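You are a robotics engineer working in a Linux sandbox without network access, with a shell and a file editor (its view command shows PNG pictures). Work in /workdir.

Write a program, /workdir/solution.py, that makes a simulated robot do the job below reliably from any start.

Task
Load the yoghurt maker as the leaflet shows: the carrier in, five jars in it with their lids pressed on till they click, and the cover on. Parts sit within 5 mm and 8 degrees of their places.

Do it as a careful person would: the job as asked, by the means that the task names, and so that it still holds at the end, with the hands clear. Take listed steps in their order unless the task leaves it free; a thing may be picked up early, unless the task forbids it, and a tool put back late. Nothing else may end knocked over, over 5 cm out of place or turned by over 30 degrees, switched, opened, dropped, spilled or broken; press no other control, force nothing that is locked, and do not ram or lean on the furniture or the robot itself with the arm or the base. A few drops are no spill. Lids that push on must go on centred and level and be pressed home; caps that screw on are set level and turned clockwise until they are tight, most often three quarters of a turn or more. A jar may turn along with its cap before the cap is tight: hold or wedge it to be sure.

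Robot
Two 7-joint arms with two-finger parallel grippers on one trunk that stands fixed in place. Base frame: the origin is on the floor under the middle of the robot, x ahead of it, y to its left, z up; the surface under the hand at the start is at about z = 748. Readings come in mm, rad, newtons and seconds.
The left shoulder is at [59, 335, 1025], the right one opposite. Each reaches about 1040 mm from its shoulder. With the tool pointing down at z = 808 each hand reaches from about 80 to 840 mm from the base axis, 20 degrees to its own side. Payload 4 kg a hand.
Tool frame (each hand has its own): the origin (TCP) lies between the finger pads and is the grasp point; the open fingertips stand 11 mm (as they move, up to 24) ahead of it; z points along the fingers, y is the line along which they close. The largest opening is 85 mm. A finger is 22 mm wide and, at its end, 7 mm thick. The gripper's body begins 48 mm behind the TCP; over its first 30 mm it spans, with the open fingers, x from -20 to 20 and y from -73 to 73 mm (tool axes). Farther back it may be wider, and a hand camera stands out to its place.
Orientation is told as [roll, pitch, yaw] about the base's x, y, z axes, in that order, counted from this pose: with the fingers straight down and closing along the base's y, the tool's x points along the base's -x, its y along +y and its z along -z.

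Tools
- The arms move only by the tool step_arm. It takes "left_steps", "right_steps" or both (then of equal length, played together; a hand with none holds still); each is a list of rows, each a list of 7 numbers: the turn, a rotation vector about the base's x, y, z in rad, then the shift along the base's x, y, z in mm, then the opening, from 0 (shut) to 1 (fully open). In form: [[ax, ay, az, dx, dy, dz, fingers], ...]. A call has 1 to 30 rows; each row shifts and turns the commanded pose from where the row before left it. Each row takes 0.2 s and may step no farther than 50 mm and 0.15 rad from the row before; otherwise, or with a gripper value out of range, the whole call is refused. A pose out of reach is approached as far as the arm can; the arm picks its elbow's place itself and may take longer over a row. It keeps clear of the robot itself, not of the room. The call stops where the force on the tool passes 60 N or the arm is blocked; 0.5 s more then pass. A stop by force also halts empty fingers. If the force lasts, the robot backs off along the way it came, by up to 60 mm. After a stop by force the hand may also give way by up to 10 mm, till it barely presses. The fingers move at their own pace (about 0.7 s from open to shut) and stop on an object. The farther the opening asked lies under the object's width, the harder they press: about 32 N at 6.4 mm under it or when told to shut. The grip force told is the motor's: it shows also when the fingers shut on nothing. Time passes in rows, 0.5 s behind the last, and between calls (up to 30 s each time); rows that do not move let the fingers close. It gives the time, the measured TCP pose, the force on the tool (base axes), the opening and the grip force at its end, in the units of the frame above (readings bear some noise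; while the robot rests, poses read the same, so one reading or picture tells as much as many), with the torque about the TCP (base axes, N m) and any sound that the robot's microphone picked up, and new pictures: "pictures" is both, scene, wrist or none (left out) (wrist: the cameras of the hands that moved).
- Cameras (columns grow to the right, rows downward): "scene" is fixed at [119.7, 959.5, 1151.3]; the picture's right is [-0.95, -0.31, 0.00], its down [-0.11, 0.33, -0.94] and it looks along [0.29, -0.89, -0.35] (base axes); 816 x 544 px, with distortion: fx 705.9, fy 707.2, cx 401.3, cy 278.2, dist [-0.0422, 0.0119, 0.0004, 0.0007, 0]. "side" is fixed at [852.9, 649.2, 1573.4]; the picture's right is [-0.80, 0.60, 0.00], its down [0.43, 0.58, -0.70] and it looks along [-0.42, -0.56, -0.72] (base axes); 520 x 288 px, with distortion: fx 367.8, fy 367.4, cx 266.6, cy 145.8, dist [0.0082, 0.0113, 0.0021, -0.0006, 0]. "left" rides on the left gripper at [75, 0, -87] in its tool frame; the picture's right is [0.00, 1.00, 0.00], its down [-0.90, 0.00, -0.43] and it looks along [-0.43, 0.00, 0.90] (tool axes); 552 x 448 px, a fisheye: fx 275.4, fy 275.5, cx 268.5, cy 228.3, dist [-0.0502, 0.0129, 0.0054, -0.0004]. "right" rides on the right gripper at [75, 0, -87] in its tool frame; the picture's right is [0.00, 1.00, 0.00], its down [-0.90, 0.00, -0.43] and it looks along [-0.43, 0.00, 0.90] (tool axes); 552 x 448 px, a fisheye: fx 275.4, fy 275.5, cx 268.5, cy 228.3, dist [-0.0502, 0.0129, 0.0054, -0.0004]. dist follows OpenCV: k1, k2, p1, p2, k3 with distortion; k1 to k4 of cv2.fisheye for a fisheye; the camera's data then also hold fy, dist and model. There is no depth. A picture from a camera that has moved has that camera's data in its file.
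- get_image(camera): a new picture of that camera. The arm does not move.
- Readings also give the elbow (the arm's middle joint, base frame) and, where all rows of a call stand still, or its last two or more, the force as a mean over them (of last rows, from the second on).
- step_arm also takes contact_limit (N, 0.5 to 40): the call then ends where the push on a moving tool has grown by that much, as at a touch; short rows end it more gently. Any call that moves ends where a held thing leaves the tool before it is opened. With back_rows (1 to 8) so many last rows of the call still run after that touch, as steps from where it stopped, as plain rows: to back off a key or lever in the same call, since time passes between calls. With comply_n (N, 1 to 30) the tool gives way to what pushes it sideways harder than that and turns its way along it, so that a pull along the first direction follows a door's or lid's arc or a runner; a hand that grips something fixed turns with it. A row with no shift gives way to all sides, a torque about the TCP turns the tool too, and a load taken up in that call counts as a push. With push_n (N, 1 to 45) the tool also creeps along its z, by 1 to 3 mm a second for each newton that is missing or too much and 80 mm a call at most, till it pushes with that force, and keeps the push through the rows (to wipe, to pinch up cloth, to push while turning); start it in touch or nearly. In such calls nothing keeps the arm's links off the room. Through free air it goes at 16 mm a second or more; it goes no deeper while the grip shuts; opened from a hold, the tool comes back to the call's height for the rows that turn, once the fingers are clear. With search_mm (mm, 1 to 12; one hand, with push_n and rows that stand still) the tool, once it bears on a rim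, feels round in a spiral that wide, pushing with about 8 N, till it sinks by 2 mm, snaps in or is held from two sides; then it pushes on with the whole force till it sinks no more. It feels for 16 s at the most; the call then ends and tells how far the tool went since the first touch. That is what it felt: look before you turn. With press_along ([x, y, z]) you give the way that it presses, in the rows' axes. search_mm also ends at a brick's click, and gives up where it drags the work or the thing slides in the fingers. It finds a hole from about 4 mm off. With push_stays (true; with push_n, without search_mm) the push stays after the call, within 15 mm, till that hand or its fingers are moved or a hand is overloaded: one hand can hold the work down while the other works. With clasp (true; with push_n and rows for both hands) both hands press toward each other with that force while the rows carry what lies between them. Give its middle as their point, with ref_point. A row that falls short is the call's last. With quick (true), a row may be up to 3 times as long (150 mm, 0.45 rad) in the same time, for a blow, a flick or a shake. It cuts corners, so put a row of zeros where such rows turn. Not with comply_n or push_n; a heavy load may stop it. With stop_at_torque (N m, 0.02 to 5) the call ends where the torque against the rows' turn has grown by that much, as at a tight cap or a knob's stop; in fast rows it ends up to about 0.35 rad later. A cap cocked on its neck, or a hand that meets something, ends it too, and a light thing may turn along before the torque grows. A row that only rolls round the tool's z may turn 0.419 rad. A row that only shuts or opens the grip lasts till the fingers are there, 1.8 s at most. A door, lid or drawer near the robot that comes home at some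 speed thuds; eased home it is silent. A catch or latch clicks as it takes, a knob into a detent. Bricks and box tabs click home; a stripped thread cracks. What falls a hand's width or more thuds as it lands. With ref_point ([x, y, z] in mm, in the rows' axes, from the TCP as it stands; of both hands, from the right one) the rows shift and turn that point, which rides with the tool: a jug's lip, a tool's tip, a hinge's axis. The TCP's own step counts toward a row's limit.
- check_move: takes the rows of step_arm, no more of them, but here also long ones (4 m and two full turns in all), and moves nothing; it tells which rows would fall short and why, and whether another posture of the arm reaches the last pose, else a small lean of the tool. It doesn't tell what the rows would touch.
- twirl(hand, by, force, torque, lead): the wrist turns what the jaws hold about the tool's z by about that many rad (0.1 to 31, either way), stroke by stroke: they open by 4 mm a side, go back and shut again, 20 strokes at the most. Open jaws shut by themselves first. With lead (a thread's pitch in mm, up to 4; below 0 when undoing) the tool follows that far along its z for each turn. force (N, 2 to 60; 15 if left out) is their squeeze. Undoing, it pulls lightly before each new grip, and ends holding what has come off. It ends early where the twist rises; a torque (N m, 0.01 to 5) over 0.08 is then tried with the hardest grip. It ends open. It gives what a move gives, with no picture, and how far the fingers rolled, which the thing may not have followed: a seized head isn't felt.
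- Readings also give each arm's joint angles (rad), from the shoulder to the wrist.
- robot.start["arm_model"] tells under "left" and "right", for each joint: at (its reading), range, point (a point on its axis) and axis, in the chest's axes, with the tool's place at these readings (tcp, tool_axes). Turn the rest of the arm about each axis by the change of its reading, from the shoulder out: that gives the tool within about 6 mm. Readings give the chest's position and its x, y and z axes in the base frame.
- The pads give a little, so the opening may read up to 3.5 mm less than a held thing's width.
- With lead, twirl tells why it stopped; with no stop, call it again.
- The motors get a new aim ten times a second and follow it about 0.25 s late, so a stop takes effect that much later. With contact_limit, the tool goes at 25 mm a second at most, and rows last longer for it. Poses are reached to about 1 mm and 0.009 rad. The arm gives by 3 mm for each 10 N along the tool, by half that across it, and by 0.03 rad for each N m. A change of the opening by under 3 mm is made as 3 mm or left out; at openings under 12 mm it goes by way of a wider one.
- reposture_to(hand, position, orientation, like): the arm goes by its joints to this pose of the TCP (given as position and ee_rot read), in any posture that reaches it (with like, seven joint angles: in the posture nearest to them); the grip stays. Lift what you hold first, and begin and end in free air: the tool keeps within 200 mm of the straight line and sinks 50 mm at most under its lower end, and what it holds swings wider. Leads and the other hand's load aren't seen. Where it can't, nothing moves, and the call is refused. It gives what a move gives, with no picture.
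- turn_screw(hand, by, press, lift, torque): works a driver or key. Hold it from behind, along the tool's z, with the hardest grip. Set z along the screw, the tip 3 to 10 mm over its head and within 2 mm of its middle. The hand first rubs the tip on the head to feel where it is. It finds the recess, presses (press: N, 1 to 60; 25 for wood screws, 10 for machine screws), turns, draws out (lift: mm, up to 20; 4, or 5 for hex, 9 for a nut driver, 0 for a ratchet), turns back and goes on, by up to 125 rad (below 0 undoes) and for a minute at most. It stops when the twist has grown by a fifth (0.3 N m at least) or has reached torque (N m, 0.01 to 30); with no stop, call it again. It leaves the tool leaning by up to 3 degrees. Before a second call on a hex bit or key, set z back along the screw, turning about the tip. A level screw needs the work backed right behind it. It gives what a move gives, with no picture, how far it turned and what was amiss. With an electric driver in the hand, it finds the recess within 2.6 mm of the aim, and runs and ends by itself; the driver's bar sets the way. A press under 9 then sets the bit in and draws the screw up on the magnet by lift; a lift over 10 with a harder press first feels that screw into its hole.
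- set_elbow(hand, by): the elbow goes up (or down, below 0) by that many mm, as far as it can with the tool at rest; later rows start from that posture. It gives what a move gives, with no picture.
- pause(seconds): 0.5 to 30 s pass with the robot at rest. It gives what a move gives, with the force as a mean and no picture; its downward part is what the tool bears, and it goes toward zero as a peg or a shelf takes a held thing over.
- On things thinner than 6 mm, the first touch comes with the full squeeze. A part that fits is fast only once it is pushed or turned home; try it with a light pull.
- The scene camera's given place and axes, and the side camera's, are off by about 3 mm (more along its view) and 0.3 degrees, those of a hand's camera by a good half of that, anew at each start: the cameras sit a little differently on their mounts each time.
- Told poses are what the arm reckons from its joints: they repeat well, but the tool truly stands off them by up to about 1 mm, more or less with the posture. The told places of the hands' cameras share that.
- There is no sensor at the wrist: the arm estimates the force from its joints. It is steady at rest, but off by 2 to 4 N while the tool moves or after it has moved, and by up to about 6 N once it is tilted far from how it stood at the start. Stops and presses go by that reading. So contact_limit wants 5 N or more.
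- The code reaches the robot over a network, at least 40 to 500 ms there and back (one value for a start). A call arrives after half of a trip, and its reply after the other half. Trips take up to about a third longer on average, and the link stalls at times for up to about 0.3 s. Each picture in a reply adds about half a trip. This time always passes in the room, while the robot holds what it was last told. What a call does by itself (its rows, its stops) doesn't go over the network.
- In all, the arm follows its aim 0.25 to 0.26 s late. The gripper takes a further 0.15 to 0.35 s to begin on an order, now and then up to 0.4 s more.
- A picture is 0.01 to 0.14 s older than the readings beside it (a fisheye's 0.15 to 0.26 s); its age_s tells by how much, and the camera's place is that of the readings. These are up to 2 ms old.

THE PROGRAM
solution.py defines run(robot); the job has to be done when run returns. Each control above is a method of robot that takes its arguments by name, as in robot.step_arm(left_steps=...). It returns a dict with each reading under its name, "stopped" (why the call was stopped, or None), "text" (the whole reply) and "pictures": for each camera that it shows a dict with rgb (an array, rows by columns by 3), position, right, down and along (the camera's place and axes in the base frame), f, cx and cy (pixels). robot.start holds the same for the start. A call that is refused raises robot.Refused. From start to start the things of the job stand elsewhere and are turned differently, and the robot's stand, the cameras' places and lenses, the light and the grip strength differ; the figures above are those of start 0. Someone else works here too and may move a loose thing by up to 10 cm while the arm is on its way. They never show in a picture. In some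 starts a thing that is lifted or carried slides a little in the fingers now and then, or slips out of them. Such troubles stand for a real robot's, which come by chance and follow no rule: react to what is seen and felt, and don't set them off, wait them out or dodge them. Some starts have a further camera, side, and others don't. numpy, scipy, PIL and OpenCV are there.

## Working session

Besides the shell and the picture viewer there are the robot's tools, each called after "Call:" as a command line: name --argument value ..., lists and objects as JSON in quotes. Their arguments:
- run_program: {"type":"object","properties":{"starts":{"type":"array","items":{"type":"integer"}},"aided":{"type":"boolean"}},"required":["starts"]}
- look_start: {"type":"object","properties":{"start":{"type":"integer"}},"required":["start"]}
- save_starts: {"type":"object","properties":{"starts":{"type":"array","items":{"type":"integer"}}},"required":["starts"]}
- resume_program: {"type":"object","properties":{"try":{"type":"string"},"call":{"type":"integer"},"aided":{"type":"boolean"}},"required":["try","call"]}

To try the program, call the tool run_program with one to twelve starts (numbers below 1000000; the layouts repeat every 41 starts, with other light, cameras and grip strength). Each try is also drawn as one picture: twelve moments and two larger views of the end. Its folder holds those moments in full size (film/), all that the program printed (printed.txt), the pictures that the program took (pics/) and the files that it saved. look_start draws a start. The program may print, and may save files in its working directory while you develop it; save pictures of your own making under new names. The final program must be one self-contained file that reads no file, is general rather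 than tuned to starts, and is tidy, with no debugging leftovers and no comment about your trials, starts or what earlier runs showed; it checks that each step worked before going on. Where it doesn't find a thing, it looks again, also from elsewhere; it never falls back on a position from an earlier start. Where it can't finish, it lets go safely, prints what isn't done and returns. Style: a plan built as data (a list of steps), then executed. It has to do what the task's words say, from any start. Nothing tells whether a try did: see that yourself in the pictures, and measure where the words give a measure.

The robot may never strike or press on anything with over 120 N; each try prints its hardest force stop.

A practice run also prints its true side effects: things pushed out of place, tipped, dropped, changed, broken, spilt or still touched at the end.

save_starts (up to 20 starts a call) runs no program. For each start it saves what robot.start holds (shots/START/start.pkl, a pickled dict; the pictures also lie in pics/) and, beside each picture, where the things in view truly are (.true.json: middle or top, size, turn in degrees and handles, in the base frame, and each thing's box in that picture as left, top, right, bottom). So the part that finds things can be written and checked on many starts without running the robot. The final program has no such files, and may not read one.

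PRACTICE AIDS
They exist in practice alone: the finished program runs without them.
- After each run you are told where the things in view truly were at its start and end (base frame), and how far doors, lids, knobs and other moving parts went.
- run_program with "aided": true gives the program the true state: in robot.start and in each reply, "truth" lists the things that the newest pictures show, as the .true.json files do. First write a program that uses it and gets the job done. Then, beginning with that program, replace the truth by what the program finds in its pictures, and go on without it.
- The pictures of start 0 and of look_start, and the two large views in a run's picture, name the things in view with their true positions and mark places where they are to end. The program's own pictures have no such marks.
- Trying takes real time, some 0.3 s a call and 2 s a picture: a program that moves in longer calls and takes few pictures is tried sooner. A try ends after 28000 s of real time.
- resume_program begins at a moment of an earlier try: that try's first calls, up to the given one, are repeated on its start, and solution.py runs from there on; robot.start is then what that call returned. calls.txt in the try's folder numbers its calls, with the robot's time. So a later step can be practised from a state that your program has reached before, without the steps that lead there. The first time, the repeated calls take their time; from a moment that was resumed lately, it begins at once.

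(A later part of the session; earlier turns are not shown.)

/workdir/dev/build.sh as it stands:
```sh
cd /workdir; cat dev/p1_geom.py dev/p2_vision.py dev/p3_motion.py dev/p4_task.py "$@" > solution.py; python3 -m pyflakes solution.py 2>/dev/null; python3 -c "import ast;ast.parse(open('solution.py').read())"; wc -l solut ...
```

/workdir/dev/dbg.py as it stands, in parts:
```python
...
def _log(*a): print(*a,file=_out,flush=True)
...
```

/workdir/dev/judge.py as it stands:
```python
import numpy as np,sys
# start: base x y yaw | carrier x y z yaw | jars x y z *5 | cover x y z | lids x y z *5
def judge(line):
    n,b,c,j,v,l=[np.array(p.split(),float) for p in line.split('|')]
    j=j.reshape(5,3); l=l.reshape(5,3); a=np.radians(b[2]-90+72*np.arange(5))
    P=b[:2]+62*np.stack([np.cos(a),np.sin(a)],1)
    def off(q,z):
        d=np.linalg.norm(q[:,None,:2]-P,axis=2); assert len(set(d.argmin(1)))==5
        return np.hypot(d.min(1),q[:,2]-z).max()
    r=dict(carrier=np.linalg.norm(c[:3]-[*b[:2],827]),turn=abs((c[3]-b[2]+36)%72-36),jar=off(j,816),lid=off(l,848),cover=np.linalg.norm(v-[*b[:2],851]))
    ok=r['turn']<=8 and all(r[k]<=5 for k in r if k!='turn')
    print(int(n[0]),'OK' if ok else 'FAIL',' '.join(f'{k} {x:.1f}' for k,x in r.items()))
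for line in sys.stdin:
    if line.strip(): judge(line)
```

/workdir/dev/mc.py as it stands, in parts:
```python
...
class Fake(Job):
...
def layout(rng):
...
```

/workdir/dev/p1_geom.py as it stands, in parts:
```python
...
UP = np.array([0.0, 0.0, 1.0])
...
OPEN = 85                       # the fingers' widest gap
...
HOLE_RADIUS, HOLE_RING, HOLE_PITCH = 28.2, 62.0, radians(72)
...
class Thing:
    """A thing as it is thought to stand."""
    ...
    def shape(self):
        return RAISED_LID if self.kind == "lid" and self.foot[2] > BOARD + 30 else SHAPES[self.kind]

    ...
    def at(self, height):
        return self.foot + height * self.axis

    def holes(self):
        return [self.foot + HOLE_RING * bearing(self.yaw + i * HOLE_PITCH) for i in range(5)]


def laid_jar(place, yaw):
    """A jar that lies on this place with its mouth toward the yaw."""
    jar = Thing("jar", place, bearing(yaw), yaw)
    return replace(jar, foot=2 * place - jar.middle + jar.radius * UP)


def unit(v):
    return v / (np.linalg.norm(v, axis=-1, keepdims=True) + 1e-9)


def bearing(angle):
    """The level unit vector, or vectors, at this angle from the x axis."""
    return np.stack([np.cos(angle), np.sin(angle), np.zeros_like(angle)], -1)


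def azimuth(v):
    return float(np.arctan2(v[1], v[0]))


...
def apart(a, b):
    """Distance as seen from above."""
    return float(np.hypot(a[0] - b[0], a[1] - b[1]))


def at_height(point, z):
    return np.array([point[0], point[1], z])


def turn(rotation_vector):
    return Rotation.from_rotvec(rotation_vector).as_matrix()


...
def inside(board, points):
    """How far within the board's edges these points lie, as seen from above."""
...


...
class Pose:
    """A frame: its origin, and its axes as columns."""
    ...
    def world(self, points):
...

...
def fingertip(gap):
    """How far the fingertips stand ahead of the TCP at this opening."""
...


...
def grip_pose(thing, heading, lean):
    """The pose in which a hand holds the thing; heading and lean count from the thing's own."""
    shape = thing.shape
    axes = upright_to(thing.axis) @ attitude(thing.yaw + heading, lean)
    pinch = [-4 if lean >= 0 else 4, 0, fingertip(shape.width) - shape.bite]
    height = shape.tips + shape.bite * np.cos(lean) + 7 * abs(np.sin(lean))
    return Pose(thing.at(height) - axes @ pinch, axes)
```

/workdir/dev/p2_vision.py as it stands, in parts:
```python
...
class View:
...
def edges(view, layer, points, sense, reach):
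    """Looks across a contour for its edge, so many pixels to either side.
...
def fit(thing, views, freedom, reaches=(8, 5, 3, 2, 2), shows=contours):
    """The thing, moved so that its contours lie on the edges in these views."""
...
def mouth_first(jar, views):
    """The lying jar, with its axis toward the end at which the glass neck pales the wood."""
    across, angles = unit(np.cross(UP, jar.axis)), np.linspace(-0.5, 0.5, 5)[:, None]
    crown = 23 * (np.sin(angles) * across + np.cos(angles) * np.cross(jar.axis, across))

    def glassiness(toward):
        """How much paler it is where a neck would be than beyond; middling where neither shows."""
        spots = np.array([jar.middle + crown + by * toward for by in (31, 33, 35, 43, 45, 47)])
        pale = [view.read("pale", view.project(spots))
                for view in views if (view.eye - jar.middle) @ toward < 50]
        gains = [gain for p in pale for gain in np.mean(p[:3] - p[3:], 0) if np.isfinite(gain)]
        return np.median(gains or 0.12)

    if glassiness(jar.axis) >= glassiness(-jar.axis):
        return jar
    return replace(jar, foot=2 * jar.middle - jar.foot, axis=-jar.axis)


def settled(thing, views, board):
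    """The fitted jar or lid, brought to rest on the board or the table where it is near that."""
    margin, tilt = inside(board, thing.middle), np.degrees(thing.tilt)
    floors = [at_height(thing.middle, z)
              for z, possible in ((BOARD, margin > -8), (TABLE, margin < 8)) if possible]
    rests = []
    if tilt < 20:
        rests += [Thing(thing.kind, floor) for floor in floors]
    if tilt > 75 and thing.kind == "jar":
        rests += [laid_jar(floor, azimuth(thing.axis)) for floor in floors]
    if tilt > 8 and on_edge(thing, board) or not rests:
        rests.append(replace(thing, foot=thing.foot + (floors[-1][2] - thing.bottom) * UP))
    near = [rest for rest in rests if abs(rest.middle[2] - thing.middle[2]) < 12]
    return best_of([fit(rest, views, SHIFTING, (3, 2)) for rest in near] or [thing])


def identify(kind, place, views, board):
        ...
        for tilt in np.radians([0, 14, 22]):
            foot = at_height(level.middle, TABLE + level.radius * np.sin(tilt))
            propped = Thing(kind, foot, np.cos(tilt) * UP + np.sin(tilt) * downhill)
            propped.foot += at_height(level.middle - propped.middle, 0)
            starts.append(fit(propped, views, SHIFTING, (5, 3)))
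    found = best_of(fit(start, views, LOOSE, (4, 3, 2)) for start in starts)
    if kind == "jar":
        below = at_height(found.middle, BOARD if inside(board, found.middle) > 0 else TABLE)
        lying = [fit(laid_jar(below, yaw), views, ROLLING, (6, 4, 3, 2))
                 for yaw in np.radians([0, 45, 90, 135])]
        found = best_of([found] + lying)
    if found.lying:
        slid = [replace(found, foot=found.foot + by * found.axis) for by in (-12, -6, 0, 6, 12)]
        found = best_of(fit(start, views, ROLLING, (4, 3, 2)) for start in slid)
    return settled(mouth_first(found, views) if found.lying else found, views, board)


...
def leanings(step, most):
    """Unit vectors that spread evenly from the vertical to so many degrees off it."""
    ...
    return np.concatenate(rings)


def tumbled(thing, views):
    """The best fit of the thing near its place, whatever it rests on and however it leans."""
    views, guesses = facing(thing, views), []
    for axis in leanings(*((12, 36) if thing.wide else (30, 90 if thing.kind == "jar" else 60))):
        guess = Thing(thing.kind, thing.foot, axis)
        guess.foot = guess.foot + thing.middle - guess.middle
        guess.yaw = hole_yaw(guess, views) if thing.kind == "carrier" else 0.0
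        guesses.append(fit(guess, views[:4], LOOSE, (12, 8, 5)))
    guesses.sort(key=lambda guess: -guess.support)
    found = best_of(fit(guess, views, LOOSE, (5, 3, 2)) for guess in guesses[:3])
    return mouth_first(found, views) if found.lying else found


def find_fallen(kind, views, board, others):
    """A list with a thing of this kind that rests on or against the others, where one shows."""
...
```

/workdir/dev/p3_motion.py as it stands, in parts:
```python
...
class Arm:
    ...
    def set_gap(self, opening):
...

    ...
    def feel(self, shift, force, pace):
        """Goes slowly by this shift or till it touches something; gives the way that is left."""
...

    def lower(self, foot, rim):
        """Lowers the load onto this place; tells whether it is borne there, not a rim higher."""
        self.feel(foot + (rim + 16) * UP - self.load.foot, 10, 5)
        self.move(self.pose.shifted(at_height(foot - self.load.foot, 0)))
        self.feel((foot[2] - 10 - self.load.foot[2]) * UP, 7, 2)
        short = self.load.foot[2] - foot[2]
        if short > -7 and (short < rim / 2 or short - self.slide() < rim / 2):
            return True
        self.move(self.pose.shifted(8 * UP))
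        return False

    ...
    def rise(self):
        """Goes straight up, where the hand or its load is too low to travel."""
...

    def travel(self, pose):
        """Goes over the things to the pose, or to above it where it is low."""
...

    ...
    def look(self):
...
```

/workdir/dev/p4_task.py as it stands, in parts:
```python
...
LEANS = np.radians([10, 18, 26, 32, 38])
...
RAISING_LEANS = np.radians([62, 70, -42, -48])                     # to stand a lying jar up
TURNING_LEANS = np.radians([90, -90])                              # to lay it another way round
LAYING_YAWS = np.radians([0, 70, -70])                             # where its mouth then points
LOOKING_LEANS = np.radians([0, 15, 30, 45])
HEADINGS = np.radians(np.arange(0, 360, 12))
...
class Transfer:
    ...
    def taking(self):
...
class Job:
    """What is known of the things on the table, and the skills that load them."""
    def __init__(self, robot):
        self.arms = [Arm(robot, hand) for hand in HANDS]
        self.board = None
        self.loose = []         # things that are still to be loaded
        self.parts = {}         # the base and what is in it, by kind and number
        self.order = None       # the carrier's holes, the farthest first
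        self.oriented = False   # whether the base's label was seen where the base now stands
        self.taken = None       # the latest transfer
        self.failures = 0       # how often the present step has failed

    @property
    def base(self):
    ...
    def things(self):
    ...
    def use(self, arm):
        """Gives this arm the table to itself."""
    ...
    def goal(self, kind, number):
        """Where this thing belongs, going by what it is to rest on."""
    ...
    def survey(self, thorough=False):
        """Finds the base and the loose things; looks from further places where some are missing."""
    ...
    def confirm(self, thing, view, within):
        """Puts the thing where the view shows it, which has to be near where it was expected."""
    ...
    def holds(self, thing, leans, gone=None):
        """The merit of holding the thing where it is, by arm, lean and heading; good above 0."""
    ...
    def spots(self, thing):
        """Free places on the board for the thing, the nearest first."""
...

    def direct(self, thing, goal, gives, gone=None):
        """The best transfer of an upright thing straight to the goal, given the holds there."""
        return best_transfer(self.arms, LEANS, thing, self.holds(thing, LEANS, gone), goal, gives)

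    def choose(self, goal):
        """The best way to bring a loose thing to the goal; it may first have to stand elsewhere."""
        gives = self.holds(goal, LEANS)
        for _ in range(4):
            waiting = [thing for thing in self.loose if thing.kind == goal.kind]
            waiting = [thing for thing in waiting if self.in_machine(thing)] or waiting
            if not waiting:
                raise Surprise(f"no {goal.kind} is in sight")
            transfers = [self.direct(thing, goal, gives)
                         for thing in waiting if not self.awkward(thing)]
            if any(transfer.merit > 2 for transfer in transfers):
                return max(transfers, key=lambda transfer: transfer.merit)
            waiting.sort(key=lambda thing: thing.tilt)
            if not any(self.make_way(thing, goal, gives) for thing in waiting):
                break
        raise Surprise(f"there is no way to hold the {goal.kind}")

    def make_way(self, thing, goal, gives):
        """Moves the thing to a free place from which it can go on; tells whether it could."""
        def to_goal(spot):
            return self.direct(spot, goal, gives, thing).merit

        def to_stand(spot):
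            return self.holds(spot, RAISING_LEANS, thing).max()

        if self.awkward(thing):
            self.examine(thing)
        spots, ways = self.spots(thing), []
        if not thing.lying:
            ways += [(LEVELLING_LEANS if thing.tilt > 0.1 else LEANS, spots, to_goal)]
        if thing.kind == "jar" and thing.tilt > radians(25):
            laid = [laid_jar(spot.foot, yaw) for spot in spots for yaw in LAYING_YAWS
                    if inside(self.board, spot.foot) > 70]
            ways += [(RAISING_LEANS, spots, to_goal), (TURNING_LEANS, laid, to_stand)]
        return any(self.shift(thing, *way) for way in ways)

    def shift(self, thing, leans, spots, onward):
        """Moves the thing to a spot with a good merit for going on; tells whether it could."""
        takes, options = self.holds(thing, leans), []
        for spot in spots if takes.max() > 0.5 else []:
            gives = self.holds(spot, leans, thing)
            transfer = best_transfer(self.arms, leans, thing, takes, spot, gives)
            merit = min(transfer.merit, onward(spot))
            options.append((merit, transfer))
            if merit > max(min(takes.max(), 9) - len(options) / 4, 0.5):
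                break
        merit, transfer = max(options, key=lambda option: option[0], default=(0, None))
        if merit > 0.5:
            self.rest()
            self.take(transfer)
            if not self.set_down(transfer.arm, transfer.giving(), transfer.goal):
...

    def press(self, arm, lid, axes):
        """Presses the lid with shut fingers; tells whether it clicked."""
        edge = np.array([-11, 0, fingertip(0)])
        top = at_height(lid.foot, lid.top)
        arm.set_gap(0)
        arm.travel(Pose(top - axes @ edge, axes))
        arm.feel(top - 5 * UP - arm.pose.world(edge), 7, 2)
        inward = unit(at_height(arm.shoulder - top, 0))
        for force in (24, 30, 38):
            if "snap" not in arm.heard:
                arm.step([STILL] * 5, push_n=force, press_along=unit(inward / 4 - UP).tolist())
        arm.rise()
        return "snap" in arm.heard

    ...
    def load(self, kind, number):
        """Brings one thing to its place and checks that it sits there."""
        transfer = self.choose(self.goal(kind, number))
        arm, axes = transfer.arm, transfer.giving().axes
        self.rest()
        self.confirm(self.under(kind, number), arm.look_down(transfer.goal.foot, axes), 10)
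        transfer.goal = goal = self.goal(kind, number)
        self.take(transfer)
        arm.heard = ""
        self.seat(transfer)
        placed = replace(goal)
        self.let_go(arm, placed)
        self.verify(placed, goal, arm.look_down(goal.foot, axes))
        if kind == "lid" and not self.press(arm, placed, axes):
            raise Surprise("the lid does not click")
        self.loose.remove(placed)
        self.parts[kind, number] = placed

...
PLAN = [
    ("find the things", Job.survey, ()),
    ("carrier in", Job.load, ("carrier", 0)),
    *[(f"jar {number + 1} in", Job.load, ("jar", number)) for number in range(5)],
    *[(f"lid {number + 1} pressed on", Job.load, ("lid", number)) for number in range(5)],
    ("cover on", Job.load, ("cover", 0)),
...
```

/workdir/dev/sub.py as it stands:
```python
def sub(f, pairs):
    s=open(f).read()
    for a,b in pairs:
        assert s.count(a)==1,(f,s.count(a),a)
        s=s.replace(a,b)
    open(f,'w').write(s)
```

```bash
cd /workdir && python3 dev/judge.py <<'EOF'
3049|739 38 -92|740 38 827 124|722 97 816 788 0 816 720 -19 816 790 73 816 680 40 816|739 37 851|720 -18 849 722 97 848 680 40 848 790 73 848 788 0 848
3050|736 109 -175|734 109 827 -103|673 123 816 729 172 816 775 62 816 701 57 816 789 133 816|736 109 851|729 172 848 789 133 848 673 123 848 775 62 848 701 57 848
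3054|631 -28 -89|632 -29 827 -89|568 -30 816 614 -89 816 682 7 816 682 -65 816 613 29 816|631 -28 851|682 -65 848 613 29 848 569 -30 849 614 -89 848 682 7 848
3056|635 113 -90|635 112 827 126|573 113 816 685 150 816 616 52 816 617 171 816 686 77 816|635 112 851|616 52 848 686 77 848 617 171 848 685 150 848 573 113 848
3058|686 144 -90|686 145 827 -90|624 146 816 736 182 816 735 110 816 667 85 816 666 204 816|685 143 851|667 85 848 736 182 848 666 204 848 735 110 848 624 145 849
3060|605 37 -92|605 38 827 52|653 1 816 542 40 816 588 98 816 658 73 816 584 -21 816|604 36 851|584 -21 848 658 73 848 653 1 848 588 98 848 542 40 848
3061|583 74 -91|584 73 827 53|635 36 816 636 108 816 523 75 816 564 13 816 567 132 816|582 74 851|564 13 848 635 36 848 567 131 849 636 108 849 523 75 849
3062|736 -27 -89|738 -27 827 -88|718 33 816 675 -30 816 788 -63 816 722 -86 816 788 12 816|736 -26 851|718 33 848 722 -86 848 788 12 848 788 -63 848 675 -30 848
3064|539 161 -90|541 160 827 53|480 161 816 591 124 816 521 100 816 523 218 816 592 197 816|539 161 851|592 197 848 480 161 848 591 124 848 521 100 848 523 218 849
3065|693 65 -91|694 67 827 53|633 68 816 677 126 816 744 103 816 743 31 816 675 7 816|694 66 851|675 7 848 677 126 848 633 68 848 744 103 848 743 31 848
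3066|635 76 -91|635 76 827 -163|573 78 816 613 17 816 618 136 816 685 37 816 687 111 816|634 76 851|613 17 848 618 136 848 687 111 848 685 37 848 573 78 848
EOF
ls runs/026_start3053/pics | wc -l; ls runs/026_start3053/pics | tr '\n' ' ' | sed 's/[0-9]*_[a-z]*.json //g' | cut -c1-3000; tail -3 runs/026_start3053/calls.txt
```

```text
3049 OK carrier 1.0 turn 0.0 jar 3.0 lid 3.3 cover 1.0
3050 OK carrier 2.0 turn 0.0 jar 4.1 lid 4.1 cover 0.0
3054 OK carrier 1.4 turn 0.0 jar 2.7 lid 2.7 cover 0.0
3056 OK carrier 1.0 turn 0.0 jar 2.0 lid 2.0 cover 1.0
3058 OK carrier 1.0 turn 0.0 jar 2.7 lid 2.7 cover 1.4
3060 OK carrier 1.0 turn 0.0 jar 2.3 lid 2.3 cover 1.4
3061 OK carrier 1.4 turn 0.0 jar 2.7 lid 3.3 cover 1.0
3062 OK carrier 2.0 turn 1.0 jar 4.1 lid 4.1 cover 1.0
3064 OK carrier 2.2 turn 1.0 jar 3.7 lid 3.9 cover 0.0
3065 OK carrier 2.2 turn 0.0 jar 3.3 lid 3.3 cover 1.4
3066 OK carrier 0.0 turn 0.0 jar 1.9 lid 1.9 cover 1.0
400
000_left.png 000_right.png 000_scene.png 000_side.png 006_left.png 008_left.png 011_left.png 013_left.png 017_right.png 019_right.png 022_right.png 024_right.png 027_right.png 032_left.png 035_left.png 040_left.png 056_left.png 061_left.png 064_left.png 069_left.png 084_left.png 090_left.png 092_left.png 097_left.png 112_left.png 117_left.png 120_left.png 124_left.png 139_left.png 141_left.png 144_left.png 146_left.png 148_left.png 153_left.png 157_left.png 164_left.png 166_left.png 168_left.png 171_left.png 174_right.png 176_right.png 178_right.png 180_right.png 184_right.png 186_right.png 190_right.png 205_right.png 209_left.png 211_left.png 213_left.png 216_left.png 220_left.png 239_left.png 241_left.png 246_left.png 260_left.png 264_left.png 266_left.png 271_left.png 285_left.png 298_left.png 300_left.png 304_left.png 318_left.png 328_left.png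 333_right.png 335_right.png 337_right.png 341_right.png 345_right.png 360_left.png 362_left.png 367_left.png 380_left.png 391_left.png 396_right.png 398_right.png 400_right.png 405_right.png 409_right.png 417_left.png 419_left.png 421_left.png 423_left.png 428_right.png 430_right.png 432_right.png 434_right.png 437_right.png 439_right.png 443_right.png 453_right.png 459_right.png 465_right.png 471_right.png 477_right.png 484_right.png 490_right.png 504_left.png 506_left.png 508_left.png 510_left.png 514_right.png 516_right.png 518_right.png 520_right.png 523_right.png 525_right.png 530_right.png 539_right.png 545_right.png 551_right.png 557_right.png 564_right.png 570_right.png 576_right.png 589_left.png 592_left.png 594_left.png 596_left.png 600_right.png 602_right.png 604_right.png 606_right.png 609_left.png 611_left.png 613_left.png 615_left.png 617_left.png 620_right.png 622_right.png 624_right.png 626_right.png 629_right.png 632_right.png 634_right.png 638_right.png 647_right.png 653_right.png 660_right.png 666_right.png 672_right.png 678_right.png 684_right.png 698_left.png 700_left.png 702_left.png 704_left.png 708_right.png 710_right.png 712_right.png 714_right.png 717_left.png 719_left.png 721_left.png 723_left.png 725_left.png 728_right.png 730_right.png 733_right.png 735_right.png 737_right.png 740_right.png 742_right.png 746_right.png 755_right.png 761_right.png 767_right.png 774_right.png 780_right.png 786_right.png 792_right.png 805_left.png 807_left.png 809_left.png 812_left.png 816_right.png 818_right.png 820_right.png 822_right.png 825_left.png 827_left.png 829_left.png 831_left.png 833_left.png 836_right.png 838_right.png 840_right.png 842_right.png 844_right.png 847_right.png 849_right.png 854_right.png 863_right.png 869_right.png 875_right.png 881_right.png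 887_right.png 893_right.png 899_right.png 
847 1474.1 s step_arm
848 1475.9 s step_arm
849 1481.2 s reposture_to
```

View /workdir/runs/026_start3053/film.png

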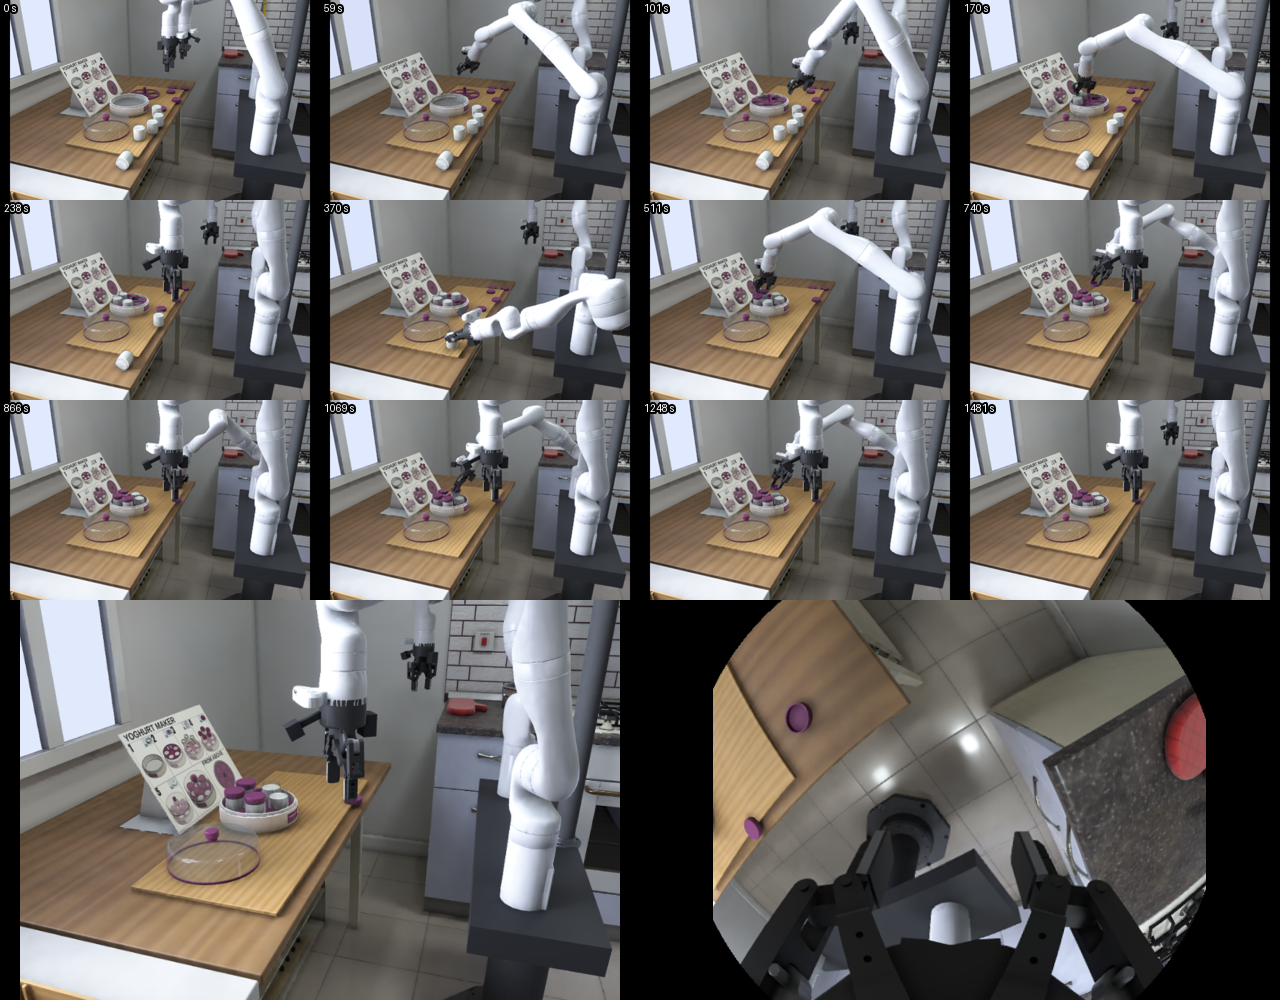

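```bash
cd /workdir && cp dev/p?_*.py dev/bak6/ && python3 - <<'EOF'
import sys,re; sys.path.insert(0,'dev')
from sub import sub
sub('dev/p1_geom.py',[
('''        return [self.foot + HOLE_RING * bearing(self.yaw + i * HOLE_PITCH) for i in range(5)]
''','''        return [self.foot + HOLE_RING * bearing(self.yaw + i * HOLE_PITCH) for i in range(5)]

    def end_for_end(self):
        """The thing with the same outline and its axis the other way."""
        return replace(self, foot=2 * self.middle - self.foot, axis=-self.axis,
                       yaw=azimuth(-self.axis))
'''),
('''def laid_jar(place, yaw):
    """A jar that lies on this place with its mouth toward the yaw."""
    jar = Thing("jar", place, bearing(yaw), yaw)
    return replace(jar, foot=2 * place - jar.middle + jar.radius * UP)
''','''def laid(kind, place, yaw):
    """A jar or lid that lies on its side on this place, with its top toward the yaw."""
    thing = Thing(kind, place, bearing(yaw), yaw)
    return replace(thing, foot=2 * place - thing.middle + thing.radius * UP)
'''),
('''    pinch = [-4 if lean >= 0 else 4, 0, fingertip(shape.width) - shape.bite]
    height = shape.tips + shape.bite * np.cos(lean) + 7 * abs(np.sin(lean))
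''','''    bite = shape.bite if abs(lean) < radians(40) else 5
    pinch = [-4 if lean >= 0 else 4, 0, fingertip(shape.width) - bite]
    height = shape.tips + bite * np.cos(lean) + 7 * abs(np.sin(lean))
'''),
])
sub('dev/p2_vision.py',[
('''    if glassiness(jar.axis) >= glassiness(-jar.axis):
        return jar
    return replace(jar, foot=2 * jar.middle - jar.foot, axis=-jar.axis)
''','''    return jar if glassiness(jar.axis) >= glassiness(-jar.axis) else jar.end_for_end()
'''),
('''    if tilt > 75 and thing.kind == "jar":
        rests += [laid_jar(floor, azimuth(thing.axis)) for floor in floors]
''','''    if tilt > 75:
        rests += [laid(thing.kind, floor, azimuth(thing.axis)) for floor in floors]
'''),
('fit(laid_jar(below, yaw), views','fit(laid(kind, below, yaw), views'),
('''    for axis in leanings(*((12, 36) if thing.wide else (30, 90 if thing.kind == "jar" else 60))):
''','''    for axis in leanings(12, 36) if thing.wide else leanings(30, 90):
'''),
('''    return mouth_first(found, views) if found.lying else found


def find_fallen''','''    if found.lying and found.kind == "jar":
        return mouth_first(found, views)
    return found.end_for_end() if found.axis @ thing.axis < 0 else found


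def find_fallen'''),
])
sub('dev/p4_task.py',[
('''LOOKING_LEANS =''','''EDGE_LEANS = np.radians([50, 58, -34])                             # to tip a lid on or off its edge
EDGE_YAWS = np.radians([90, -90, 120, -120, 60, -60, 180])         # where its hollow then points
LOOKING_LEANS ='''),
('''        self.failures = 0       # how often the present step has failed
''','''        self.failures = 0       # how often the present step has failed
        self.wary = False       # whether a lid may have fallen upside down
'''),
('''    def direct(self, thing''','''    def laid_spots(self, thing, yaws):
        """Free places for the thing on its side, away from the board's edges."""
        return [laid(thing.kind, spot.foot, yaw) for spot in self.spots(thing) for yaw in yaws
                if inside(self.board, spot.foot) > 70]

    def direct(self, thing'''),
('''        for _ in range(4):
            waiting = [''','''        for _ in range(5):
            waiting = ['''),
('''            if any(transfer.merit > 2 for transfer in transfers):
                return max(transfers, key=lambda transfer: transfer.merit)
            waiting.sort(key=lambda thing: thing.tilt)
            if not any(self.make_way(thing, goal, gives) for thing in waiting):
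                break
''','''            if any(transfer.merit > 2 for transfer in transfers):
                best = max(transfers, key=lambda transfer: transfer.merit)
                if not (goal.kind == "lid" and self.wary and self.upside_down(best)):
                    return best
                moved = self.turn_over(best.thing, goal, gives)
            else:
                waiting.sort(key=lambda thing: thing.tilt)
                moved = any(self.make_way(thing, goal, gives) for thing in waiting)
            if not moved:
                break
'''),
('''        if thing.kind == "jar" and thing.tilt > radians(25):
            laid = [laid_jar(spot.foot, yaw) for spot in spots for yaw in LAYING_YAWS
                    if inside(self.board, spot.foot) > 70]
            ways += [(RAISING_LEANS, spots, to_goal), (TURNING_LEANS, laid, to_stand)]
        return any(self.shift(thing, *way) for way in ways)
''','''        if thing.kind == "jar" and thing.tilt > radians(25):
            ways += [(RAISING_LEANS, spots, to_goal),
                     (TURNING_LEANS, self.laid_spots(thing, LAYING_YAWS), to_stand)]
        if thing.kind == "lid" and thing.tilt > radians(25):
            ways += [(EDGE_LEANS, spots, to_goal)]
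        return any(self.shift(thing, *way) for way in ways)

    def turn_over(self, lid, goal, gives):
        """Tips the lid onto its edge and on, or makes room for that; tells whether it could."""
        def to_edge(spot):
            return self.holds(spot, EDGE_LEANS, lid).max()

        def off_edge(spot):
            return to_edge(spot.end_for_end())

        if not self.shift(lid, EDGE_LEANS, self.laid_spots(lid, EDGE_YAWS), off_edge):
            return self.shift(lid, LEANS, self.spots(lid), to_edge)
        self.loose.append(self.loose.pop().end_for_end())
        return self.make_way(self.loose[-1], goal, gives)
'''),
('''    def press(self, arm, lid, axes):
        """Presses the lid with shut fingers; tells whether it clicked."""
        edge = np.array([-11, 0, fingertip(0)])
        top = at_height(lid.foot, lid.top)
        arm.set_gap(0)
        arm.travel(Pose(top - axes @ edge, axes))
        arm.feel(top - 5 * UP - arm.pose.world(edge), 7, 2)
        inward = unit(at_height(arm.shoulder - top, 0))
''','''    def upside_down(self, transfer):
        """Whether the lid lies hollow side up, so that the shut fingers get into it."""
        arm, lid, pose = self.use(transfer.arm), transfer.thing, transfer.taking()
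        arm.set_gap(OPEN)
        arm.travel(pose)
        self.confirm(lid, arm.look(), 15)
        short = arm.touch(at_height(lid.foot, lid.top - 9), pose.axes)
        arm.rise()
        return short < 4

    def press(self, arm, lid, axes):
        """Presses the lid with shut fingers; tells whether it clicked."""
        arm.touch(at_height(lid.foot, lid.top - 5), axes)
        inward = unit(at_height(arm.shoulder - lid.foot, 0))
'''),
('''        """Brings one thing to its place and checks that it sits there."""
''','''        """Brings one thing to its place and checks that it sits there."""
        self.wary |= kind == "lid" and self.failures > 0
'''),
])
sub('dev/p3_motion.py',[
('''    def lower(self, foot, rim):''','''    def touch(self, point, axes):
        """Lowers the shut fingers to the point or till they touch; gives the way that is left."""
        edge = np.array([-11, 0, fingertip(0)])
        self.set_gap(0)
        self.travel(Pose(point + 5 * UP - axes @ edge, axes))
        return self.feel(point - self.pose.world(edge), 7, 2)

    def lower(self, foot, rim):'''),
])
EOF
grep -n 'laid_jar' dev/p?_*.py; awk 'length>100' dev/p?_*.py; cat dev/mc3.py
```

```text
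# planner: the last jar lies anywhere, any way round
from mc import *
def one(seed):
    rng=np.random.default_rng(seed); b,T=layout(rng); j=Fake(R); j.board=b; base=j.parts['base',0]=T[0]; j.merits=[]; j.moves=[]
    j.parts['carrier',0]=Thing('carrier',base.at(42),yaw=base.yaw); j.order=np.argsort([-h[0] for h in base.holes()])
    for i in range(4): j.parts['jar',i]=j.goal('jar',i)
    j.loose=[t for t in T if t.kind in('lid','cover')]
    while True:
        p=b.foot+turn(b.yaw*UP)@[rng.uniform(-190,120),rng.uniform(-100,540),0]; m=inside(b,p)
        if (m>12 or m<-28) and all(apart(p,o.foot)>o.radius+55 for o in j.things()): break
    yaw=rng.uniform(-np.pi,np.pi) if seed%2 else np.pi+rng.uniform(-.6,.6)
    j.loose.append(laid_jar(at_height(p,760 if m>0 else 748),wrap(yaw))); t0=time.time()
    try: j.choose(j.goal('jar',4)); r='ok'
    except Surprise: r='FAIL'
    return f"{seed} {r} at {p[:2].round()} inside {m:.0f} yaw {np.degrees(wrap(yaw)):.0f} board {b.foot[:2].round()} {j.moves} {np.round(j.merits,1)} {time.time()-t0:.0f}s"
if __name__=='__main__':
    with open('dev/mc.txt','w') as f:
        for r in Pool(2).imap(one,range(int(sys.argv[1]),int(sys.argv[2])) if len(sys.argv)==3 else map(int,sys.argv[2:])): print(r,file=f,flush=True)
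```

```bash
cd /workdir && sed -i 's/self.foot\[2\] > BOARD + 30 else/self.foot[2] > BOARD + 35 else/' dev/p1_geom.py && sed -i 's/laid_jar(at_height/laid("jar",at_height/' dev/mc3.py && sed -n 1,40p dev/mc.py | cut -c1-220; cat > dev/mc4.py <<'EOF'
# planner: a lid lies upside down anywhere
from mc import *
class F2(Fake):
    flipped=True
    def upside_down(s,t): return s.flipped
    def set_down(s,arm,pose,spot):
        if spot.lying: s.flipped=False
        return Fake.set_down(s,arm,pose,spot)
def one(seed):
    rng=np.random.default_rng(seed); b,T=layout(rng); j=F2(R); j.board=b; base=j.parts['base',0]=T[0]; j.merits=[]; j.moves=[]; j.wary=True
    j.parts['carrier',0]=Thing('carrier',base.at(42),yaw=base.yaw); j.order=np.argsort([-h[0] for h in base.holes()])
    for i in range(5): j.parts['jar',i]=j.goal('jar',i)
    for i in range(4): j.parts['lid',i]=j.goal('lid',i)
    j.loose=[t for t in T if t.kind in('cover',)]
    while True:
        p=b.foot+turn(b.yaw*UP)@[rng.uniform(-190,130),rng.uniform(-580,300),0]; m=inside(b,p)
        if (m>12 or m<-30) and all(apart(p,o.foot)>o.radius+40 for o in j.things()): break
    j.loose.append(Thing('lid',at_height(p,760 if m>0 else 748))); t0=time.time()
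    try: j.choose(j.goal('lid',4)); r='ok'
    except Surprise: r='FAIL'
    return f"{seed} {r} at {p[:2].round()} inside {m:.0f} from base {apart(p,base.foot):.0f} board {b.foot[:2].round()} {j.moves} {np.round(j.merits,1)} {time.time()-t0:.0f}s"
if __name__=='__main__':
    with open('dev/mc.txt','w') as f:
        for r in Pool(2).imap(one,range(int(sys.argv[1]),int(sys.argv[2])) if len(sys.argv)==3 else map(int,sys.argv[2:])): print(r,file=f,flush=True)
EOF
time python3 dev/mc4.py 0 60; grep -c ' ok ' dev/mc.txt; head -8 dev/mc.txt | cut -c1-200; grep FAIL dev/mc.txt | cut -c1-200
```

```text
# planner alone, on made-up layouts
from ev import *
from multiprocessing import Pool
class R: start=pickle.load(open('shots/0/start.pkl','rb'))
class Fake(Job):
    def rest(s): pass
    def examine(s,t): t.yaw=azimuth(t.axis) if t.tilt>.01 else 0.
    def take(s,tr): s.loose.remove(tr.thing); s.merits.append(tr.merit); s.moves.append((tr.thing.kind,round(np.degrees(tr.lean))))
    def set_down(s,arm,pose,spot): s.loose.append(replace(spot)); return True
def layout(rng):
    b=Thing('board',np.array([rng.uniform(480,655),rng.uniform(-25,150),760.]),yaw=rng.uniform(-.035,.035))
    W=lambda x,y: b.foot+turn(b.yaw*UP)@[x,y,0]
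    T=[Thing('base',W(50,0),yaw=np.pi+b.yaw),Thing('carrier',W(55,-255),yaw=rng.uniform(0,7)),Thing('cover',W(50,265))]
    T+=[Thing('jar',W(-122,372-83*i)) for i in range(5)]+[Thing('lid',W(-122,-42-83*i)) for i in range(5)]
    for t in [T[i] for i in rng.permutation(13)]*2:
        if rng.random()<(.15 if t.kind=='base' else .6):
            for _ in range(20):
                p=t.foot+rng.uniform(0,100 if t.kind=='base' else 130)*bearing(rng.uniform(0,7)); l=(p-b.foot)@turn(b.yaw*UP)
                if all(apart(p,o.foot)>t.radius+o.radius+10 for o in T if o is not t) and -183<l[0]<(90 if t.wide else 170) and abs(l[1])<(390 if t.wide else 540): t.foot=p; break
    for t in T:
        m=inside(b,t.foot)
        if m>0 or t.wide: continue
        n=bearing(b.yaw+np.arange(4)*np.pi/2); d=n[np.argmin(inside(b,t.foot+n))]; p=at_height(t.foot,748)
        if m<-t.radius: t.foot=p
        elif t.kind=='jar' and m>-10:
            j=laid_jar(p+rng.uniform(35,90)*d,azimuth(d)+rng.uniform(-1.6,1.6)+np.pi*(rng.random()<.3))
            if inside(b,j.middle)<-42 and clearance(j.middle[None],[o for o in T if o is not t])>50 and (j.middle-b.foot)[0]>-180: t.foot,t.axis,t.yaw=j.foot,j.axis,j.yaw
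            else: t.foot=t.foot-(m-3)*-d
        else:
            a=np.arctan2(12,t.radius-m); t.axis=np.cos(a)*UP+np.sin(a)*d; t.foot=p+t.radius*np.sin(a)*UP
    return b,T
def one(seed):
    b,T=layout(np.random.default_rng(seed)); j=Fake(R); j.board=b; j.parts['base',0]=T[0]; j.loose=T[1:]; j.merits=[]; j.moves=[]
    j.order=np.argsort([-h[0] for h in j.base.holes()]); t0=time.time()
    for name,act,a in PLAN[1:-1]:
        try: tr=j.choose(j.goal(*a))
        except Surprise as e:
            return f"{seed} FAIL {name} board {b.foot[:2].round()} base {j.base.foot[:2].round()} left {[(*t.middle[:2].round().astype(int).tolist(),round(np.degrees(t.tilt)),round(np.degrees(azimuth(t.axis))),round(insi
        j.take(tr); j.parts[a]=tr.goal
    return f"{seed} ok {min(j.merits):.1f} {len(j.moves)} {time.time()-t0:.0f}s {[m for m in j.moves if not 5<m[1]<40]}"
2
0 ok at [573. 261.] inside 144 from base 249 board [591.  22.] [('lid', 50), ('lid', 50)] [14.3 14. ] 2s
1 ok at [ 582. -223.] inside 56 from base 365 board [570. 141.] [('lid', 50), ('lid', 50)] [14.4 12.2] 1smultiprocessing.pool.RemoteTraceback: 
"""
Traceback (most recent call last):
  File "/workdir/dev/mc4.py", line 10, in one
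    rng=np.random.default_rng(seed); b,T=layout(rng); j=F2(R); j.board=b; base=j.parts['base',0]=T[0]; j.merits=[]; j.moves=[]; j.wary=True
                                         ~~~~~~^^^^^
  File "/workdir/dev/mc.py", line 26, in layout
    j=laid_jar(p+rng.uniform(35,90)*d,azimuth(d)+rng.uniform(-1.6,1.6)+np.pi*(rng.random()<.3))
      ^^^^^^^^
NameError: name 'laid_jar' is not defined
"""

The above exception was the direct cause of the following exception:

Traceback (most recent call last):
  File "/workdir/dev/mc4.py", line 24, in <module>
    for r in Pool(2).imap(one,range(int(sys.argv[1]),int(sys.argv[2])) if len(sys.argv)==3 else map(int,sys.argv[2:])): print(r,file=f,flush=True)
             ~~~~~~~~~~~~^^^^^^^^^^^^^^^^^^^^^^^^^^^^^^^^^^^^^^^^^^^^^^^^^^^^^^^^^^^^^^^^^^^^^^^^^^^^^^^^^^^^^^^^^^^^^
NameError: name 'laid_jar' is not defined

real	0m2.545s
user	0m3.769s
sys	0m0.188s
```

```bash
cd /workdir && sed -i 's/laid_jar(/laid("jar",/g' dev/mc.py dev/t3[2-9].py && time python3 dev/mc4.py 0 100; grep -c ' ok ' dev/mc.txt; grep -o '\[(.*)\]' dev/mc.txt | sort | uniq -c | sort -rn | head; grep FAIL dev/mc.txt | cut -c1-200; awk '{print $NF}' dev/mc.txt | sort -n | tail -2
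```

```text
100
     58 [('lid', 50), ('lid', 50)]
     14 [('lid', 58), ('lid', 50)]
     10 [('lid', 50), ('lid', 58)]
      7 [('lid', -34), ('lid', 50)]
      3 [('lid', 58), ('lid', 58)]
      3 [('lid', 18), ('lid', 50), ('lid', 50)]
      3 [('lid', -34), ('lid', 58)]
      1 [('lid', 18), ('lid', -34), ('lid', -34)]
      1 [('lid', -34), ('lid', -34)]
2s
2s
real	0m56.522s
user	1m50.835s
sys	0m0.132s
```

```bash
cd /workdir && cat > dev/flip.py <<'EOF'

_skip=[]; _awk=Job.awkward; _ud=Job.upside_down
Job.awkward=lambda s,t: _awk(s,t) or t.kind=='lid' and any(apart(t.foot,p)<15 for p in _skip)
def _u(s,t):
    r=_ud(s,t); _log('  UPSIDE DOWN',r); return r
Job.upside_down=_u
def _flip(job):
    goal=job.goal('lid',0); gives=job.holds(goal,LEANS)
    L=[t for t in job.loose if t.kind=='lid']; lid=min([t for t in L if not _awk(job,t)],key=lambda t:t.foot[1])
    _skip[:]=[t.foot for t in L if t is not lid]
    _log('STEP flip #0'); job.turn_over(lid,goal,gives); job.wary=True; job.survey()
PLAN[3:]=[('flip',_flip,()),PLAN[7]]
EOF
sh dev/build.sh dev/dbg.py dev/flip.py
```

```text
1515 solution.py
```

Call:
run_program --starts '[19,30,4]' --aided true

```text
start 19: the program ran to its end; ended at 497 s after 231 calls; force stops 0; side effects: none; picture: runs/027_start19/film.png
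truly, at the start (base frame, mm): yoghurt maker base middle [745.0, 136.0, 789.0], turned -90.0 degrees; jar carrier middle [749.0, -119.0, 785.0], turned -90.0 degrees; yoghurt jar middle [558.0, 618.0, 774.0], turned -179.0 degrees; yoghurt jar middle [574.0, 426.0, 794.0], turned -90.0 degrees; yoghurt jar middle [538.0, 351.0, 794.0], turned 113.0 degrees; yoghurt jar middle [533.0, 272.0, 794.0], turned -178.0 degrees; yoghurt jar middle [573.0, 177.0, 794.0], turned -90.0 degrees; maker cover middle [746.0, 401.0, 801.0], turned -90.0 degrees; yoghurt lid middle [573.0, 95.0, 767.0], turned -90.0 degrees; yoghurt lid middle [526.0, -69.0, 767.0], turned 172.0 degrees; yoghurt lid middle [526.0, -321.0, 755.0], turned 113.0 degrees; yoghurt lid middle [597.0, -201.0, 767.0], turned -29.0 degrees; yoghurt lid middle [613.0, -313.0, 755.0], turned 75.0 degrees; bamboo board middle [695.0, 136.0, 754.0], turned -90.0 degrees
truly, at the end (base frame, mm): yoghurt maker base middle [745.0, 136.0, 789.0], turned -90.0 degrees; jar carrier middle [745.0, 136.0, 827.0], turned -90.0 degrees; yoghurt jar middle [558.0, 618.0, 774.0], turned -179.0 degrees; yoghurt jar middle [574.0, 426.0, 794.0], turned -90.0 degrees; yoghurt jar middle [538.0, 351.0, 794.0], turned 113.0 degrees; yoghurt jar middle [533.0, 272.0, 794.0], turned -178.0 degrees; yoghurt jar middle [796.0, 172.0, 816.0], turned -31.0 degrees; maker cover middle [746.0, 401.0, 801.0], turned -90.0 degrees; yoghurt lid middle [573.0, 95.0, 767.0], turned -90.0 degrees; yoghurt lid middle [526.0, -69.0, 767.0], turned 172.0 degrees; yoghurt lid middle [526.0, -321.0, 755.0], turned 113.0 degrees; yoghurt lid middle [796.0, 172.0, 848.0], turned -59.0 degrees; yoghurt lid middle [613.0, -313.0, 755.0],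 turned 75.0 degrees

start 30: the program ran to its end; ended at 545 s after 255 calls; force stops 0; side effects: none; picture: runs/027_start30/film.png
truly, at the start (base frame, mm): yoghurt maker base middle [539.0, 161.0, 789.0], turned -90.0 degrees; jar carrier middle [538.0, -195.0, 785.0], turned 1.0 degrees; yoghurt jar middle [415.0, 607.0, 788.0], turned 15.0 degrees; yoghurt jar middle [356.0, 497.0, 794.0], turned -78.0 degrees; yoghurt jar middle [369.0, 368.0, 794.0], turned -90.0 degrees; yoghurt jar middle [368.0, 285.0, 794.0], turned -90.0 degrees; yoghurt jar middle [368.0, 202.0, 794.0], turned -90.0 degrees; maker cover middle [541.0, 426.0, 801.0], turned -90.0 degrees; yoghurt lid middle [331.0, -185.0, 767.0], turned 23.0 degrees; yoghurt lid middle [319.0, 35.0, 767.0], turned 29.0 degrees; yoghurt lid middle [357.0, -65.0, 767.0], turned -81.0 degrees; yoghurt lid middle [387.0, -326.0, 755.0], turned 96.0 degrees; yoghurt lid middle [491.0, 1.0, 767.0], turned 149.0 degrees; bamboo board middle [489.0, 161.0, 754.0], turned -90.0 degrees
truly, at the end (base frame, mm): yoghurt maker base middle [539.0, 161.0, 789.0], turned -90.0 degrees; jar carrier middle [540.0, 162.0, 827.0], turned 54.0 degrees; yoghurt jar middle [415.0, 608.0, 788.0], turned 15.0 degrees; yoghurt jar middle [356.0, 497.0, 794.0], turned -78.0 degrees; yoghurt jar middle [369.0, 368.0, 794.0], turned -90.0 degrees; yoghurt jar middle [368.0, 285.0, 794.0], turned -90.0 degrees; yoghurt jar middle [591.0, 198.0, 816.0], turned -146.0 degrees; maker cover middle [541.0, 426.0, 801.0], turned -90.0 degrees; yoghurt lid middle [331.0, -185.0, 767.0], turned 23.0 degrees; yoghurt lid middle [319.0, 35.0, 767.0], turned 29.0 degrees; yoghurt lid middle [357.0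, -65.0, 767.0], turned -81.0 degrees; yoghurt lid middle [591.0, 198.0, 848.0], turned -44.0 degrees; yoghurt lid middle [491.0, 1.0, 767.0], turned 149.0 degrees

start 4: the program ran to its end; ended at 482 s after 229 calls; force stops 0; side effects: none; picture: runs/027_start4/film.png
truly, at the start (base frame, mm): yoghurt maker base middle [692.0, 67.0, 789.0], turned -88.0 degrees; jar carrier middle [696.0, -235.0, 785.0], turned 95.0 degrees; yoghurt jar middle [478.0, 469.0, 794.0], turned 67.0 degrees; yoghurt jar middle [564.0, 516.0, 782.0], turned -54.0 degrees; yoghurt jar middle [514.0, 267.0, 794.0], turned -88.0 degrees; yoghurt jar middle [474.0, 345.0, 794.0], turned 123.0 degrees; yoghurt jar middle [519.0, 101.0, 794.0], turned -88.0 degrees; maker cover middle [684.0, 332.0, 801.0], turned -88.0 degrees; yoghurt lid middle [522.0, 20.0, 767.0], turned -88.0 degrees; yoghurt lid middle [524.0, -63.0, 767.0], turned -88.0 degrees; yoghurt lid middle [527.0, -146.0, 767.0], turned -88.0 degrees; yoghurt lid middle [529.0, -229.0, 767.0], turned -88.0 degrees; yoghurt lid middle [520.0, -345.0, 767.0], turned -178.0 degrees; bamboo board middle [642.0, 65.0, 754.0], turned -88.0 degrees
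truly, at the end (base frame, mm): yoghurt maker base middle [692.0, 67.0, 789.0], turned -88.0 degrees; jar carrier middle [691.0, 67.0, 827.0], turned 128.0 degrees; yoghurt jar middle [741.0, 32.0, 816.0], turned -15.0 degrees; yoghurt jar middle [564.0, 516.0, 782.0], turned -54.0 degrees; yoghurt jar middle [514.0, 267.0, 794.0], turned -88.0 degrees; yoghurt jar middle [474.0, 345.0, 794.0], turned 123.0 degrees; yoghurt jar middle [519.0, 101.0, 794.0], turned -88.0 degrees; maker cover middle [684.0, 332.0, 801.0], turned -88.0 degrees; yoghurt lid middle [522.0, 20.0, 767.0], turned -88.0 degrees; yoghurt lid middle [524.0, -63.0, 767.0], turned -88.0 degrees; yoghurt lid middle [527.0, -146.0, 767.0], turned -88.0 degrees; yoghurt lid middle [529.0, -229.0, 767.0], turned -88.0 degrees; yoghurt lid middle [741.0, 32.0, 848.0], turned -104.0 degrees
```

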